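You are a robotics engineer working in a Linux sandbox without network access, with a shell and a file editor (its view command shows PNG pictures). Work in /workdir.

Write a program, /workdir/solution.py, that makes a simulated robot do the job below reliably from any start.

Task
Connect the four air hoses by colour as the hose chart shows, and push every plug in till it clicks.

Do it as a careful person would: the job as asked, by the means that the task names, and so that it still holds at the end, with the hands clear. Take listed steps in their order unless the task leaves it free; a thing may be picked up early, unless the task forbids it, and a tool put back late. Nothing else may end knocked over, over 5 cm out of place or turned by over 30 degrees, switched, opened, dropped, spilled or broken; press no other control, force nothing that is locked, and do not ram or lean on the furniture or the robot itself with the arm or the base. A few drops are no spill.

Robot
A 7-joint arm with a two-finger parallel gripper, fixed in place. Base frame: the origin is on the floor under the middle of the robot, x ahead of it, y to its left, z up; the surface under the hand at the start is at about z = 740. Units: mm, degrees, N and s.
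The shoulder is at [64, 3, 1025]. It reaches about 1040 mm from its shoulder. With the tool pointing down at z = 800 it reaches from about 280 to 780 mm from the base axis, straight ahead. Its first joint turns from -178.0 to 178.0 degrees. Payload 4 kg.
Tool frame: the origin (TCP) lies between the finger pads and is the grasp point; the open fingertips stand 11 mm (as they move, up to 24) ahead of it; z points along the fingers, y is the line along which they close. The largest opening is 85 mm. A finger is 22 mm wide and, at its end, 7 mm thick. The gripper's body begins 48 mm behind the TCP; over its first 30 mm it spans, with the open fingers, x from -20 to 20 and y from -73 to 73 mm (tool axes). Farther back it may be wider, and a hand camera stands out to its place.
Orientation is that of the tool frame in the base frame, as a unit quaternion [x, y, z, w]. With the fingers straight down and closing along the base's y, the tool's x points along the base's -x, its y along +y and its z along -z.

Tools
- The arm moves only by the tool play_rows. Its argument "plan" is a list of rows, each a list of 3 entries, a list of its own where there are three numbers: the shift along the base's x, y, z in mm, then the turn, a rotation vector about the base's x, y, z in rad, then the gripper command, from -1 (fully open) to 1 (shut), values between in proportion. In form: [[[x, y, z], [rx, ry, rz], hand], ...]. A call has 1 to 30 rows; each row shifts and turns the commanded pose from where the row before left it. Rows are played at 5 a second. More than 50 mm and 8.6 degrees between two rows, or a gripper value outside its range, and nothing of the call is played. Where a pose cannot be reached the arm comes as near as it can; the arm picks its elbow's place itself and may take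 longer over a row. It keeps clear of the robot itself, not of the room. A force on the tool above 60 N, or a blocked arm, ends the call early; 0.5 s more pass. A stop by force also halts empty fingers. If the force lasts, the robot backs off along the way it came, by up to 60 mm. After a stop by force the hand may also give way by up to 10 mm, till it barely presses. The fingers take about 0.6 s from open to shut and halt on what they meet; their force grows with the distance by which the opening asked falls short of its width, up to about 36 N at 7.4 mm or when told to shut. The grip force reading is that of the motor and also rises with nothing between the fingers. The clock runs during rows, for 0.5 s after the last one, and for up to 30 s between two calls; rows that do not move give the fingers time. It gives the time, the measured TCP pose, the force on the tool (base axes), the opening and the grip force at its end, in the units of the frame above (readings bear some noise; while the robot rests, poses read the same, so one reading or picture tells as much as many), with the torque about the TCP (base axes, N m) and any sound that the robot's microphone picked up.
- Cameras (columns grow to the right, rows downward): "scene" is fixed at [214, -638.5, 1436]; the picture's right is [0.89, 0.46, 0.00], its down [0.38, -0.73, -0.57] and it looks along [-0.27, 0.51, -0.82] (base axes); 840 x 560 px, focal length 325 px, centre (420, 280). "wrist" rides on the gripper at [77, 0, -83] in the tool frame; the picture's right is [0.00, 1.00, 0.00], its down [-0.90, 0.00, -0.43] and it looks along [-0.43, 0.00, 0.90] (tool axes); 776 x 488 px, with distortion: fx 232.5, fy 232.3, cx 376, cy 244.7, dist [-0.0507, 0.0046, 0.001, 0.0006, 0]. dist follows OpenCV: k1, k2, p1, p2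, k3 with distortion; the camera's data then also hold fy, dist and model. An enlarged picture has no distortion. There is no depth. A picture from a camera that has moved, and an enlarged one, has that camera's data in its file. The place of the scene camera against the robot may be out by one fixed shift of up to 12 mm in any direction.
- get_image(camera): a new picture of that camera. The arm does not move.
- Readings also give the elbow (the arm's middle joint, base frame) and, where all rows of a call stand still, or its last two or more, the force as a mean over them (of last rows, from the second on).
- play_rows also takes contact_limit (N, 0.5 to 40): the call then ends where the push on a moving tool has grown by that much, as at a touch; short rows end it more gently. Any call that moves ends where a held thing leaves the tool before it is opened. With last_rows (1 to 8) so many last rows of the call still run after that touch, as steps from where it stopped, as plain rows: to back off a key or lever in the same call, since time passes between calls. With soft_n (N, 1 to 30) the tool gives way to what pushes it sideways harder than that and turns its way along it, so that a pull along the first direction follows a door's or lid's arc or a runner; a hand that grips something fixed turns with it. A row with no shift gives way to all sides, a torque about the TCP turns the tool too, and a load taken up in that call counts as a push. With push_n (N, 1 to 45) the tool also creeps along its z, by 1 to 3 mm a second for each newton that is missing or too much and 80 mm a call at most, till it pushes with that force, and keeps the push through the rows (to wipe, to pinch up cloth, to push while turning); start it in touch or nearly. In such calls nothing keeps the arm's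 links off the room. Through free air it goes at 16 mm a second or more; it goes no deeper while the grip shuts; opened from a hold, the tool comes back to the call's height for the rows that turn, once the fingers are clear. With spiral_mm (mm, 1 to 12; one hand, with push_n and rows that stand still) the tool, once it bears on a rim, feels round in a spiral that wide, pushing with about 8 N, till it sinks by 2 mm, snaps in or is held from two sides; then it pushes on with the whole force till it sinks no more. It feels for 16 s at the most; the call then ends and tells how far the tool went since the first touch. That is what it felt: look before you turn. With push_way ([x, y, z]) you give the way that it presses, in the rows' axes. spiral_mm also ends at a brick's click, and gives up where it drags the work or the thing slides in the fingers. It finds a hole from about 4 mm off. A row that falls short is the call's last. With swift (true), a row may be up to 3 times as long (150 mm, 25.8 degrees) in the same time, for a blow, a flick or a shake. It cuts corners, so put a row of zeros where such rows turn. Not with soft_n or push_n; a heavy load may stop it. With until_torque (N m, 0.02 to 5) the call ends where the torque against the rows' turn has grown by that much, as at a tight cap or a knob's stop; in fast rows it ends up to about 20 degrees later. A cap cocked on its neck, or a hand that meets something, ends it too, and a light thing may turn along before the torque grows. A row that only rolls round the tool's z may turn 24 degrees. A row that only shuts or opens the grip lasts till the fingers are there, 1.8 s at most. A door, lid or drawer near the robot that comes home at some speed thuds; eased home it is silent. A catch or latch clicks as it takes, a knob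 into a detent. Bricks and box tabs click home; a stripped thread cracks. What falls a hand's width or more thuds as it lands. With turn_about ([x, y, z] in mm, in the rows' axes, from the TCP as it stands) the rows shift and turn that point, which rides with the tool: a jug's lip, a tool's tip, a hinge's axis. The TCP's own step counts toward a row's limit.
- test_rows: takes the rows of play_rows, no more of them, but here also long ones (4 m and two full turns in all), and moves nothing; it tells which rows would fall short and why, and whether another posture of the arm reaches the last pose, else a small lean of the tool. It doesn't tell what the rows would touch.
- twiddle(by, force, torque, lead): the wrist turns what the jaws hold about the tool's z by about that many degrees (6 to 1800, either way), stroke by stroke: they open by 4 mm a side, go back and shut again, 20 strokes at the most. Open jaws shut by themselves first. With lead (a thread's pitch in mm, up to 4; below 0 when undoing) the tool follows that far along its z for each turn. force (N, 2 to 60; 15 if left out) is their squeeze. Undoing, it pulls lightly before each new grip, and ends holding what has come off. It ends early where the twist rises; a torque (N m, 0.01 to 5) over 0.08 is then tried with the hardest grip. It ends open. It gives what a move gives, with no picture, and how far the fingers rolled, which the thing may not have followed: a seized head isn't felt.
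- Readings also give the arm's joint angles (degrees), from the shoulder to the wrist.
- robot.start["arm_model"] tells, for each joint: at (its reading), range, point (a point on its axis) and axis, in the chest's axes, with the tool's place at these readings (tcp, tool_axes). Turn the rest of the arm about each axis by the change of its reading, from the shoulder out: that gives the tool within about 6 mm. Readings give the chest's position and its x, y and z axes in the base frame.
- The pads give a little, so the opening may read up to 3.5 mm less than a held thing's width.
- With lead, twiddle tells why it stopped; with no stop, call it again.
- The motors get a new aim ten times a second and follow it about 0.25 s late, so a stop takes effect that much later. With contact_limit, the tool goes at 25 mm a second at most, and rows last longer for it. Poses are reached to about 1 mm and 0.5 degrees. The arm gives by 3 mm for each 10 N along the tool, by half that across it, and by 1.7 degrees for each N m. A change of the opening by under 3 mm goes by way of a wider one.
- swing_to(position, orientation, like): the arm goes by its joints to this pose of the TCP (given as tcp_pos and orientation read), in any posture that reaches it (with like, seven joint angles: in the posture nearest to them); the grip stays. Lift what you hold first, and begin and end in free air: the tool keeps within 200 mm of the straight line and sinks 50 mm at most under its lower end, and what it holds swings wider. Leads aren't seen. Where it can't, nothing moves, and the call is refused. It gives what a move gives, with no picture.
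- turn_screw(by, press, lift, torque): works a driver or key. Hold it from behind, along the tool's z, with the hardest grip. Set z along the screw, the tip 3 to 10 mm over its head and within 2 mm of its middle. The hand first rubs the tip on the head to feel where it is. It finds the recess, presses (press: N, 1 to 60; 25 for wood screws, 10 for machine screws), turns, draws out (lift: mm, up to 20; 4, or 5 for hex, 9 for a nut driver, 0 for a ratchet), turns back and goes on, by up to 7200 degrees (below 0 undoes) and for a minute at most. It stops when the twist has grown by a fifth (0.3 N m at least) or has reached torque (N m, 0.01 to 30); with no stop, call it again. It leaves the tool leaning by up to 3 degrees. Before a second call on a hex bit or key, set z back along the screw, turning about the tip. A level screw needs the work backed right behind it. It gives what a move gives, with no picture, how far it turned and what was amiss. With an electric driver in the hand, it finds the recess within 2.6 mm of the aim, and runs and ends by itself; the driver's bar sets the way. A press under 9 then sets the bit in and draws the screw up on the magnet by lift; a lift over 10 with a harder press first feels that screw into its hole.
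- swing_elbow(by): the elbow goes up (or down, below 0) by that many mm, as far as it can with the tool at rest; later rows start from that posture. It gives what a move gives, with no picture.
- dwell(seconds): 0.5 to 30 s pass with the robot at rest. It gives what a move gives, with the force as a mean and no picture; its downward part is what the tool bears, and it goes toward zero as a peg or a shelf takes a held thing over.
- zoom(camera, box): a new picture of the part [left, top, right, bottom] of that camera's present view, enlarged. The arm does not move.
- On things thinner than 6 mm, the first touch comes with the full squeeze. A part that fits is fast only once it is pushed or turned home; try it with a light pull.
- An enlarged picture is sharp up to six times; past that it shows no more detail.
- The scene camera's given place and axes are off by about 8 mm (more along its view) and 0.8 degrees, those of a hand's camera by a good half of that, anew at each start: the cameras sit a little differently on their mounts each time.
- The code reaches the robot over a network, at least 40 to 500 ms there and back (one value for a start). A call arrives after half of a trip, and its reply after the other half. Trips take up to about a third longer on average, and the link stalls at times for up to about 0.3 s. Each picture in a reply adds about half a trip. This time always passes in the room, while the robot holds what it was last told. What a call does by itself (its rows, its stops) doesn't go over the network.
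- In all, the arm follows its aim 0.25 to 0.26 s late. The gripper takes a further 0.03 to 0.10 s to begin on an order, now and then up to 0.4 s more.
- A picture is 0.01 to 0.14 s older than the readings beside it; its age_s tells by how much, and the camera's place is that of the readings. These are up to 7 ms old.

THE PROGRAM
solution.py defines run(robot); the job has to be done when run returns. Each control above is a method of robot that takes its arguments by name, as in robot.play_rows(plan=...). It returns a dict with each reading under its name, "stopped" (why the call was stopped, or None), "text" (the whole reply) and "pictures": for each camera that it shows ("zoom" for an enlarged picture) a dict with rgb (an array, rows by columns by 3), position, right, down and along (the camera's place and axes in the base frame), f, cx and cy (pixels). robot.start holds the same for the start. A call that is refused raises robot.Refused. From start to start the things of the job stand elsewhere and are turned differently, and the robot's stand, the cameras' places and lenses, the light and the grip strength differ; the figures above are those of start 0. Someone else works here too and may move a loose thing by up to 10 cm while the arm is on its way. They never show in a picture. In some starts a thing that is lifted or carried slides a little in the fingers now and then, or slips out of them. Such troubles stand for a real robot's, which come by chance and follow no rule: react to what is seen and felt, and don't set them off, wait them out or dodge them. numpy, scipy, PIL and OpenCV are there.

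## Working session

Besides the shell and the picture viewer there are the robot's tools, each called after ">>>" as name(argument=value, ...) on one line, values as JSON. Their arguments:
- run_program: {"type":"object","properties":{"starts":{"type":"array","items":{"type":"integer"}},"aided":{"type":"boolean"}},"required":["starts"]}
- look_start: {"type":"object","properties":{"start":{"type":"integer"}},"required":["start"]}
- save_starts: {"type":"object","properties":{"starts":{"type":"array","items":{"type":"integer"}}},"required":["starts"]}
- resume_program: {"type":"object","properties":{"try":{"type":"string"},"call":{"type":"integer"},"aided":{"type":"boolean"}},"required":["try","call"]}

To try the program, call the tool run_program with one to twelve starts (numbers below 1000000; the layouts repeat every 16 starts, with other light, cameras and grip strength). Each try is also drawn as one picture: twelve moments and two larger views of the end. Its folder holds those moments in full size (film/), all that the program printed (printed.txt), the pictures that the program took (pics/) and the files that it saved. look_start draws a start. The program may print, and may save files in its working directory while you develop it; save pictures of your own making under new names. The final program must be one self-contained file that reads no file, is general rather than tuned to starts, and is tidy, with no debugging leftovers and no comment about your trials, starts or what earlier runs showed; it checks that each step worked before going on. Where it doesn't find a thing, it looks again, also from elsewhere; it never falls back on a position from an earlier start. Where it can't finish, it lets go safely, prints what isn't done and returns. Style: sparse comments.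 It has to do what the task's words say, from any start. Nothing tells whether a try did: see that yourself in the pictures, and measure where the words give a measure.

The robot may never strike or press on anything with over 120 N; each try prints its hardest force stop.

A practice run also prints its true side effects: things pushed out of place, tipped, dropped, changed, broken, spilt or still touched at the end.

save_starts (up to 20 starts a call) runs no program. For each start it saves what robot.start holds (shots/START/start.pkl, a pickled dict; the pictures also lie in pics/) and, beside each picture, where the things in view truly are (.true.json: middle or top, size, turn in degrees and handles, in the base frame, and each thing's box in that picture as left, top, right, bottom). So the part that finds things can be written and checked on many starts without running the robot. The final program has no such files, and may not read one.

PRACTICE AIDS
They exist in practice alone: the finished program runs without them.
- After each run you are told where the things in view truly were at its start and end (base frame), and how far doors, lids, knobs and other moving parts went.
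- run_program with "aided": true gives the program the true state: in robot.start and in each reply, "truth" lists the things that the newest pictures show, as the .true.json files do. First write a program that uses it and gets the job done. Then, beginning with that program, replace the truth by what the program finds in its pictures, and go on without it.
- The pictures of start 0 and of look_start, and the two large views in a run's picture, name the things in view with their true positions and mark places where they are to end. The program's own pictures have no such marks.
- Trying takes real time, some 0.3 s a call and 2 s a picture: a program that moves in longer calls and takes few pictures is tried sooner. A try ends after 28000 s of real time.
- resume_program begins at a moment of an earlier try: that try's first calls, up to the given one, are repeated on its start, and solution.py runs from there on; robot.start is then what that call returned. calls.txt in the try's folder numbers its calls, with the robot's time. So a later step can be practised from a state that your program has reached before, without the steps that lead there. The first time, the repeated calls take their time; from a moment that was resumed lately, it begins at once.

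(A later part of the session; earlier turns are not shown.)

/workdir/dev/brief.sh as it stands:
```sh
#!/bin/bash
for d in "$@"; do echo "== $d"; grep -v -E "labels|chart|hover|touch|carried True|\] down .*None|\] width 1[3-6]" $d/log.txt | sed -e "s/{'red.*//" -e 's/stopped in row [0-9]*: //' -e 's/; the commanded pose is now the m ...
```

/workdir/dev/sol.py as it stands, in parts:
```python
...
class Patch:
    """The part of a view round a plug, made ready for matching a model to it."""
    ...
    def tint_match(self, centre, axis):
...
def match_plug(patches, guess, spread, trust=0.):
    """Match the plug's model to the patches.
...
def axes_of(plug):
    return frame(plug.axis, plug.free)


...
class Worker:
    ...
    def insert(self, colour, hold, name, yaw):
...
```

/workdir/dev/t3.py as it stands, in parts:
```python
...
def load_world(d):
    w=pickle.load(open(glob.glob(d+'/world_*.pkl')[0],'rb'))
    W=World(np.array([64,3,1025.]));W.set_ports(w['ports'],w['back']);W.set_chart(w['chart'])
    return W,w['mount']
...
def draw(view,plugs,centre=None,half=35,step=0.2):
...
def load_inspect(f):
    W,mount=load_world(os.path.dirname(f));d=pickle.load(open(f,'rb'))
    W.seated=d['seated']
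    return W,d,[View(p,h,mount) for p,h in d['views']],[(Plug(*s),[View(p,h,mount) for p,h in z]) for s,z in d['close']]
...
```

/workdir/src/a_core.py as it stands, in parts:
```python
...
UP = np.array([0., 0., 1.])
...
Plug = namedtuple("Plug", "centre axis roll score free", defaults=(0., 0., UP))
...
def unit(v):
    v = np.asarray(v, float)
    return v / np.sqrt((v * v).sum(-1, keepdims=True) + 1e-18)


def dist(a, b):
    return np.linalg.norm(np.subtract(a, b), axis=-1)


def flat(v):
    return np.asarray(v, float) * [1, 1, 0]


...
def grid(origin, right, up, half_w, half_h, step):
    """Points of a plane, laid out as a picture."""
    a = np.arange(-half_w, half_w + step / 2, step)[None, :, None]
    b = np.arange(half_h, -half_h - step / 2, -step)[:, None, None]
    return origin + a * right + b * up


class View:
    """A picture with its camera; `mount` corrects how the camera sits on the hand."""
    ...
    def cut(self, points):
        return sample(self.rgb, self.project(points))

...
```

View /workdir/dev/t.png

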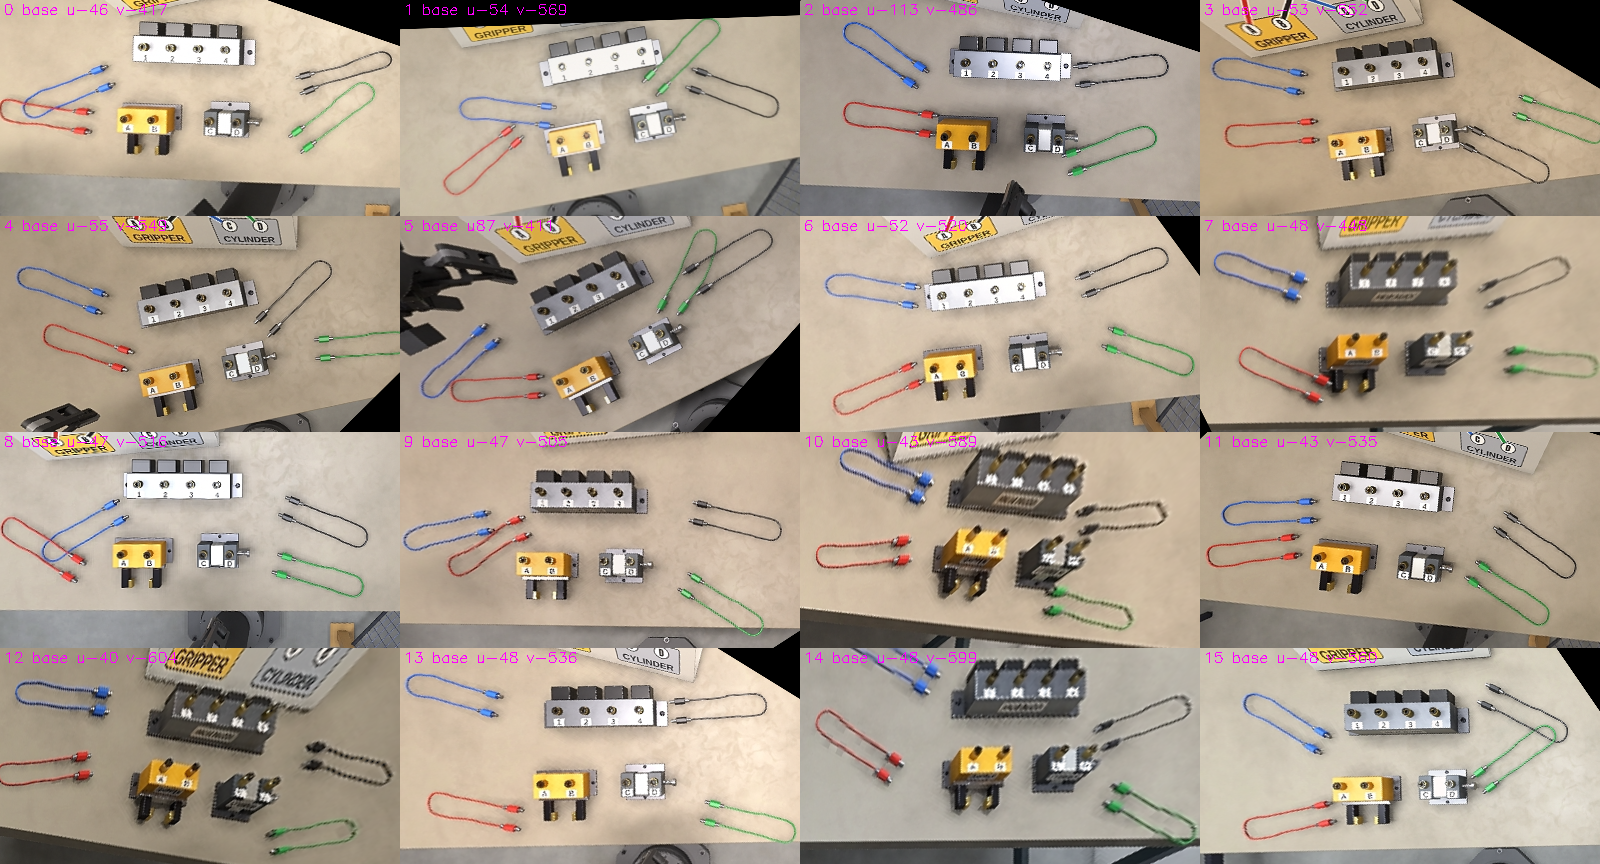

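```bash
cd /workdir && cat > dev/top.py <<'E'
import sys; sys.path.insert(0,'/workdir/dev')
from t3 import *
# top.py cols files... : first view of each inspect, rectified
cols=int(sys.argv[1]);ims=[]
for f in sys.argv[2:]:
    W,d,views,close=load_inspect(f)
    u=(d['place']-W.middle)@W.right
    c=flat(W.middle)+UP*(W.table+8)+W.right*np.clip(u*0.5,-140,140)
    im=views[0].cut(grid(c,W.right,W.back,320,215,1.22))[:350,:524].copy()
    cv2.putText(im,f.split('/')[-2][4:]+' '+f[-7:-4],(3,14),0,0.5,(255,0,255),1)
    ims.append(im)
while len(ims)%cols:ims.append(np.zeros_like(ims[0]))
cv2.imwrite('/workdir/dev/t.png',np.vstack([np.hstack(ims[i:i+cols]) for i in range(0,len(ims),cols)])[...,::-1])
E
python3 dev/top.py 3 runs/013_start3/inspect_{078,144,177,206,304,453}.pkl runs/013_start1/inspect_{075,100,174,233,294,563}.pkl; grep -c . runs/013_start12/trace.txt; awk '{n[$3]++; t[$3]+=$2-p; p=$2} END{for(k in n) print k,n[k],t[k]}' runs/013_start12/trace.txt; tail -1 runs/013_start12/trace.txt | cut -c1-200
```

```text
508
get_image 57 92
zoom 124 151
swing_to 124 209
dwell 5 1
play_rows 198 909
508 1362 zoom {'camera': 'wrist', 'box': [189, 23, 652, 314]} None None None None [] {'1.50 times; it has a': ''}
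```

View /workdir/dev/t.png

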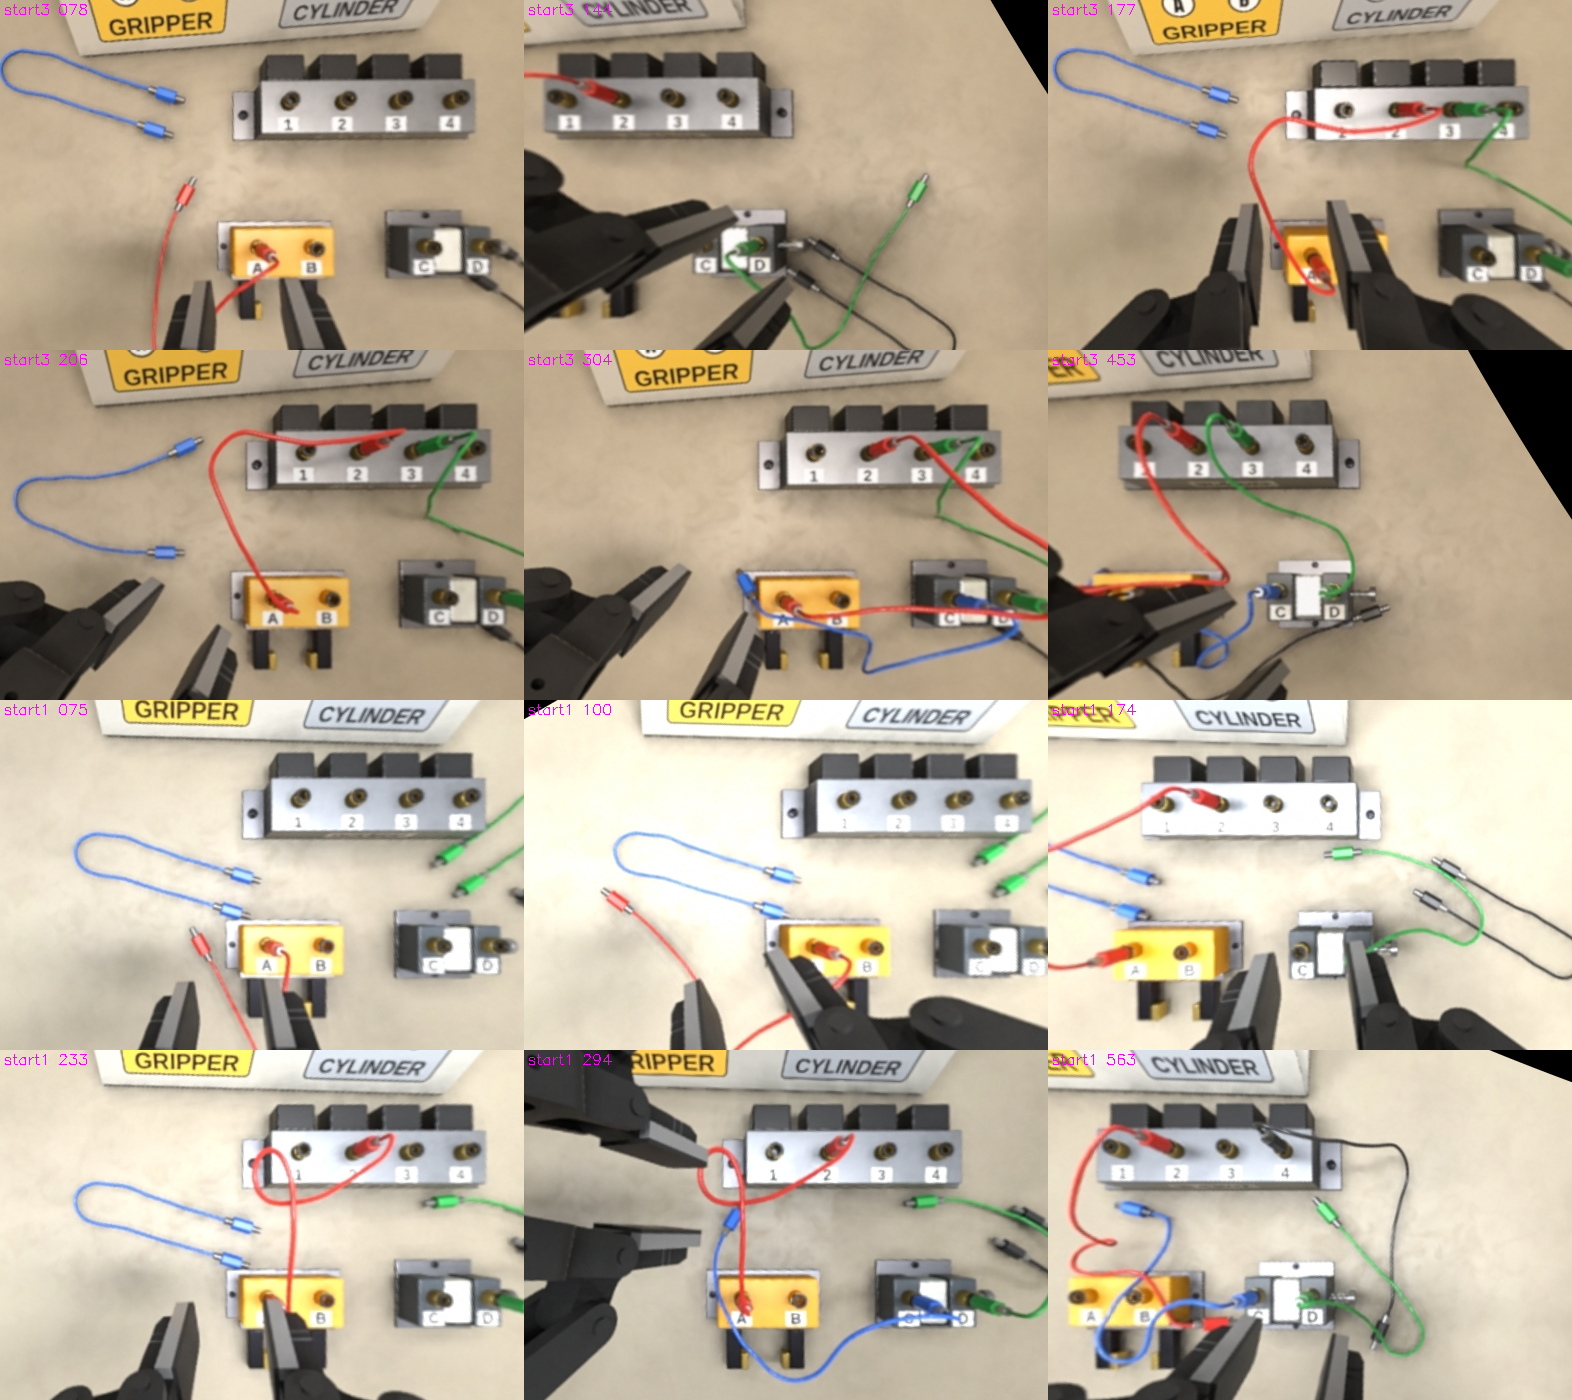

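```bash
cd /workdir && grep -h -o "'heard': '[^']*'" runs/013_start*/trace.txt | sort | uniq -c; dev/brief.sh runs/013_start12 | grep -E "PLAN|pushed|TROUBLE|HEARD" | cut -c1-150; sed -n '358,364p' runs/013_start3/trace.txt | cut -c1-330; sed -n '466,474p' runs/013_start1/trace.txt | cut -c1-260; cat runs/013_start12/printed.txt | head -30
```

```text
      1 'heard': 'pop'
     26 'heard': 'snap'
      1 'heard': 'thud'
[74] PLAN red A cost 6.28 lean 22 flip -1.0 open 28 yaw 3.92 [ 669.09 -149.61 748.03] [ 544.11 -284.78 837.53]
[91] pushed [0.91 0.22 3.95] [-0.3, 0.2, 1.0] [] SANK 15.4
[92] pushed more [1.26 0.18 4.45] [-5.6, 1.0, 19.3] []
[97] pushed [0.61 0.34 3.25] [-0.4, -0.4, 0.8] ['snap'] SANK 15.4
[113] PLAN red 2 cost 6.7 lean 55 flip 1.0 open 28 yaw -156.08 [ 696.28 -191.32 748.03] [ 609.05 -433.53 844.63]
[129] pushed [2.74 0.65 1.75] [-0.6, 0.3, 0.1] ['snap'] SANK 15.8
[143] PLAN green D cost 3.35 lean 35 flip -1.0 open 28 yaw -166.08 [ 279.23 -456.53 748.03] [ 394.34 -424.87 840.72]
[159] pushed [2.17 0.21 1.78] [0.5, -1.7, -0.4] ['snap'] SANK 16.0
[170] PLAN green 3 cost 6.25 lean 35 flip -1.0 open 28 yaw -96.08 [ 242.84 -429.61 748.03] [ 548.09 -476.46 840.7 ]
[185] pushed [2.13 1.05 1.93] [-0.7, 0.1, 0.2] ['snap'] SANK 14.1
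[200] PLAN blue None cost 6.79 lean -25 flip 1.0 open 28 yaw 43.92 [ 772.91 -274.74 748.03] [ 650.57 -247.83 778.43]
[228] PLAN blue 1 cost 6.61 lean 55 flip 1.0 open 28 yaw -156.08 [ 799.79 -309.8 748.03] [ 651.45 -391.06 844.68]
[247] pushed [16.07 0.72 0.07] [-1.2, 0.1, 1.1] [] SANK 14.0
[248] pushed more [16.78 1.2 1.17] [-6.6, 7.1, 19.9] []
[254] pushed [-3.48 -0.36 2.57] [2.7, 3.8, 9.0] [] None 14.0
[255] pushed more [-3.81 0.18 3.07] [-0.6, 6.5, 21.5] []
[261] pushed [4.3 1.7 5.27] [-1.2, -0.2, 11.3] [] None 14.0
[262] pushed more [4.28 2.24 5.57] [-3.7, 3.3, 20.5] []
[274] TROUBLE the blue plug did not click into port 1
[286] PLAN blue 1 cost 5.78 lean 55 flip 1.0 open 28 yaw -156.08 [ 781.8 -293.3 748.03] [ 651.45 -391.06 840.68]
[304] pushed [2.18 0.43 1.78] [-0.1, -1.4, 0.6] ['snap'] SANK 14.1
[331] PLAN blue None cost 2.76 lean 0 flip -1.0 open 28 yaw -136.08 [ 598.29 -203.52 748.03] [ 640.98 -106.88 776.03]
[358] PLAN blue C cost 5.29 lean 45 flip 1.0 open 28 yaw -146.08 [ 636.33 -114.23 748.03] [ 430.36 -381.59 842.86]
[374] pushed [ 2.36 -1.35 1.44] [-0.3, 1.1, 0.6] ['snap'] SANK 14.2
[390] PLAN black None cost 2.97 lean 0 flip -1.0 open 28 yaw 133.92 [ 358.99 -629.6 748.03] [ 367.48 -607.08 776.03]
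[420] PLAN black B cost 7.86 lean 55 flip 1.0 open 28 yaw 43.92 [ 393.94 -657.62 748.03] [ 514.84 -328.42 844.63]
[439] pushed [-0.11 0.44 1.63] [1.1, -0.8, -1.9] ['snap'] SANK 16.0
[453] PLAN black None cost 11.31 lean 0 flip 1.0 open 28 yaw 103.92 [ 384.97 -534.51 748.03] [ 395.23 -578.27 776.03]
[477] PLAN black 4 cost 18.41 lean 35 flip 1.0 open 28 yaw -26.08 [ 394.65 -578.6 748.03] [ 499.81 -541.05 840.68]
[496] pushed [-0.1 -0.63 0.9 ] [6.1, -0.5, 6.4] [] None 15.3
[497] pushed more [ 0.13 -0.97 3.7 ] [1.7, 3.1, 19.7] ['snap']
358 1009 play_rows {'plan': 5, 'contact_limit': 3} 1037.8 [176.4, -552.7, 765.5] [-0.1, -0.4, 0.3] 27.6 [-100   67    3   67  131  -77  -41] {}
359 1010 play_rows {'plan': 2} 1039.1 [176.5, -552.7, 765.9] [0.0, 0.3, 2.0] 16.4 [-100   68    3   67  131  -78  -41] {'mean force': '[-0.32, 0.27, 0.72]'}
360 1011 play_rows {'plan': 4, 'contact_limit': 4} 1040.5 [176.4, -552.3, 770.1] [-0.5, 0.0, 0.1] 16.4 [-100   67    3   67  131  -78  -42] {'stopped in row 1': 'the force on the tool changed by as much as was asked; the commanded p'}
361 1012 play_rows {'plan': 4, 'contact_limit': 4} 1041.7 [176.6, -552.1, 771.3] [0.2, -0.1, -0.5] 16.4 [-100   67    3   68  131  -78  -41] {'stopped in row 1': 'the force on the tool changed by as much as was asked; the commanded p'}
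362 1013 play_rows {'plan': 4, 'contact_limit': 4} 1042.9 [176.2, -553.2, 774.5] [0.7, -0.2, 0.2] 16.4 [-99  67   4  67 130 -78 -42] {'stopped in row 1': 'the force on the tool changed by as much as was asked; the commanded p'}
363 1014 play_rows {'plan': 1, 'contact_limit': 5} 1043.8 [177.6, -551.8, 776.6] [-0.4, -0.4, 0.1] 16.4 [-99  66   4  68 130 -78 -42] {}
364 1016 play_rows {'plan': 6, 'contact_limit': 2.5} 1045.6 [176.7, -551.9, 770.5] [0.1, 0.4, 0.1] 16.4 [-99  67   4  67 130 -78 -41] {'stopped in row 5': 'the force on the tool changed by as much as was asked; the commanded p'}
466 1318 play_rows {'plan': 5, 'contact_limit': 5} 1204.7 [459.9, -431.6, 871.6] [0.9, 0.7, -0.4] 14.2 [-46  47   2  67  -2  67 -19] {}
467 1324 play_rows {'plan': 3, 'contact_limit': 5} 1208.6 [454.6, -432.2, 789.4] [1.1, 0.1, -0.2] 14.2 [-47  53   2  71  -3  58 -19] {}
468 1326 play_rows {'plan': 6, 'contact_limit': 2.5} 1210.7 [454.8, -431.6, 778.5] [0.2, -0.2, 0.0] 14.2 [-47  54   2  72  -2  56 -18] {'stopped in row 6': 'the force on the tool changed by as much as was asked; the commanded p'}
469 1328 play_rows {'plan': 2} 1211.9 [454.8, -431.5, 778.5] [0.3, -0.9, 1.0] 26.8 [-47  54   2  72  -2  56 -18] {'mean force': '[0.2, 0.24, 0.19]'}
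470 1335 play_rows {'plan': 4, 'contact_limit': 5} 1217.9 [453.9, -430.5, 915.4] [0.2, -0.1, 0.0] 26.8 [-47  44   3  65  -3  73 -18] {}
471 1339 swing_to {} 1220.6 [417.0, -395.9, 1012.9] [-0.8, -0.3, 0.2] 26.8 [-41  20   1  93  13  50  -2] {'heard': 'pop'}
472 1340 get_image {'camera': 'wrist'} None None None None [] {}
473 1343 swing_to {} 1224.8 [260.8, -488.0, 1021.3] [-0.7, 0.1, -0.8] 26.8 [-43  28  36  78 -14  71 -42] {}
474 1344 get_image {'camera': 'wrist'} None None None None [] {}
['1', '2', '3', '4', 'A', 'B', 'C', 'D']
```

```bash
cd /workdir && cat > dev/tz.py <<'E'
import sys,glob,pickle,numpy as np
sys.path.insert(0,'/workdir/dev')
from t3 import *
for d in sys.argv[1:]:
    W,_=load_world(d);hist={n:[] for n in W.ports}
    for f in sorted(glob.glob(d+'/truth*.pkl')):
        t=pickle.load(open(f,'rb'))
        t=t if isinstance(t,list) else t['things']
        for x in t:
            if 'plug' in x['name']:
                for n,p in W.ports.items():
                    if dist(flat(p),flat(x['centre']))<6 and x['centre'][2]<815:
                        e=(x['name'][:3],x['centre'][2],x.get('tilt'),x.get('yaw'))
                        if not hist[n] or hist[n][-1][1]!=e: hist[n].append((f[-7:-4],e))
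    print(d)
    for n in hist: print(' ',n,' '.join('%s:%s/%g/%s/%s'%(c,*e) for c,e in hist[n][:9]))
E
python3 dev/tz.py runs/013_start12 runs/013_start5 runs/013_start1
```

```text
runs/013_start12
  1 309:blu/807/0/39.0
  2 133:red/807/1/130.0 347:red/807/0/130.0
  3 190:gre/807/1/-21.0
  4 504:bla/807/3/-169.0
  A 103:red/808/3/-117.0 127:red/808/2/-117.0 372:red/809/2/-117.0
  B 443:bla/807/2/95.0
  C 380:blu/807/1/-68.0
  D 163:gre/807/0/-122.0
runs/013_start5
  1 
  2 103:red/807/1/161.0 255:red/807/0/161.0 262:red/807/1/161.0 356:red/808/3/163.0
  3 166:gre/807/1/-14.0
  4 404:bla/808/2/111.0 430:bla/808/2/110.0 456:bla/808/1/110.0
  A 072:red/807/0/-93.0 194:red/807/0/-94.0
  B 463:bla/807/3/98.0
  C 200:blu/807/2/-88.0 225:blu/807/1/-88.0 278:blu/807/0/-88.0
  D 133:gre/807/1/-100.0
runs/013_start1
  1 
  2 122:red/807/3/-50.0 414:red/807/2/-50.0 444:red/807/1/-50.0 472:red/808/3/-51.0
  3 
  4 553:bla/808/3/-141.0
  A 067:red/807/0/-110.0 414:red/808/2/-110.0 444:red/808/2/-112.0
  B 
  C 281:blu/807/3/150.0 414:blu/807/2/150.0 472:blu/807/1/150.0
  D 164:gre/809/2/-1.0 512:gre/808/4/-2.0 574:gre/808/4/-3.0
```

```bash
cd /workdir && cat > dev/t4.py <<'E'
import sys; sys.path.insert(0,'/workdir/dev')
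from t3 import *
ims=[]
for f in sys.argv[1:]:
    W,mount=load_world(os.path.dirname(f));d=pickle.load(open(f,'rb'))
    p=Plug(*d['plug']);v=View(*d['view'],mount);P=Patch(v,p.centre,d['colour'])
    s=match_plug([P],p,(3,3,0,6,0))
    side=np.cross(UP,p.axis)
    print(f[9:],d['colour'],'%.2f'%s.score,(s.centre-p.centre)@axes_of(p),'tint %.2f'%P.tint_match(p.centre[None],p.axis[None])[0],'off %.2f'%P.tint_match(p.centre[None]+25*side,p.axis[None])[0],'sight %.2f'%(unit(v.pos-p.centre)@p.axis))
    im=draw(v,[p,s],step=0.27);cv2.putText(im,f[13:-4].replace('/near',''),(3,14),0,0.5,(255,0,255),1);ims.append(im[:258,:258])
while len(ims)%6:ims.append(np.zeros_like(ims[0]))
cv2.imwrite('/workdir/dev/t.png',np.vstack([np.hstack(ims[i:i+6]) for i in range(0,len(ims),6)])[...,::-1])
E
python3 dev/t4.py runs/013_start3/near_{117,237,334,355,389,408,428}.pkl runs/013_start1/near_{400,430,526,568,608}.pkl
```

```text
start3/near_117.pkl green 0.71 [-0.    0.01  2.36] tint 0.91 off 0.00 sight -0.85
start3/near_237.pkl blue 0.71 [ 0.   -0.43  2.41] tint 0.92 off 0.00 sight -0.85
start3/near_334.pkl black 0.42 [ 0.    0.05 -2.91] tint 0.70 off -0.50 sight -0.92
start3/near_355.pkl black 0.59 [0.  0.5 0.2] tint 0.74 off 0.50 sight -0.14
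start3/near_389.pkl black 0.38 [ 0.   -0.12 -4.69] tint 0.58 off -0.01 sight -0.92
start3/near_408.pkl black 0.42 [-0.    0.08 -1.49] tint 0.66 off -0.18 sight -0.83
start3/near_428.pkl black 0.48 [-0.    0.55 -0.41] tint 0.44 off 0.50 sight -0.21
start1/near_400.pkl blue 0.46 [-0.    0.64 -0.28] tint 0.69 off 0.50 sight -0.15
start1/near_430.pkl blue 0.52 [ 0.   -0.81  5.99] tint 0.68 off 0.00 sight -0.93
start1/near_526.pkl black 0.65 [-0.    1.63  0.25] tint 0.85 off 0.00 sight -0.85
start1/near_568.pkl black 0.48 [ 0.   -0.12  0.69] tint 0.88 off 0.09 sight -0.50
start1/near_608.pkl black 0.43 [-0.   -2.34 -0.78] tint 0.83 off 0.00 sight -0.73
```

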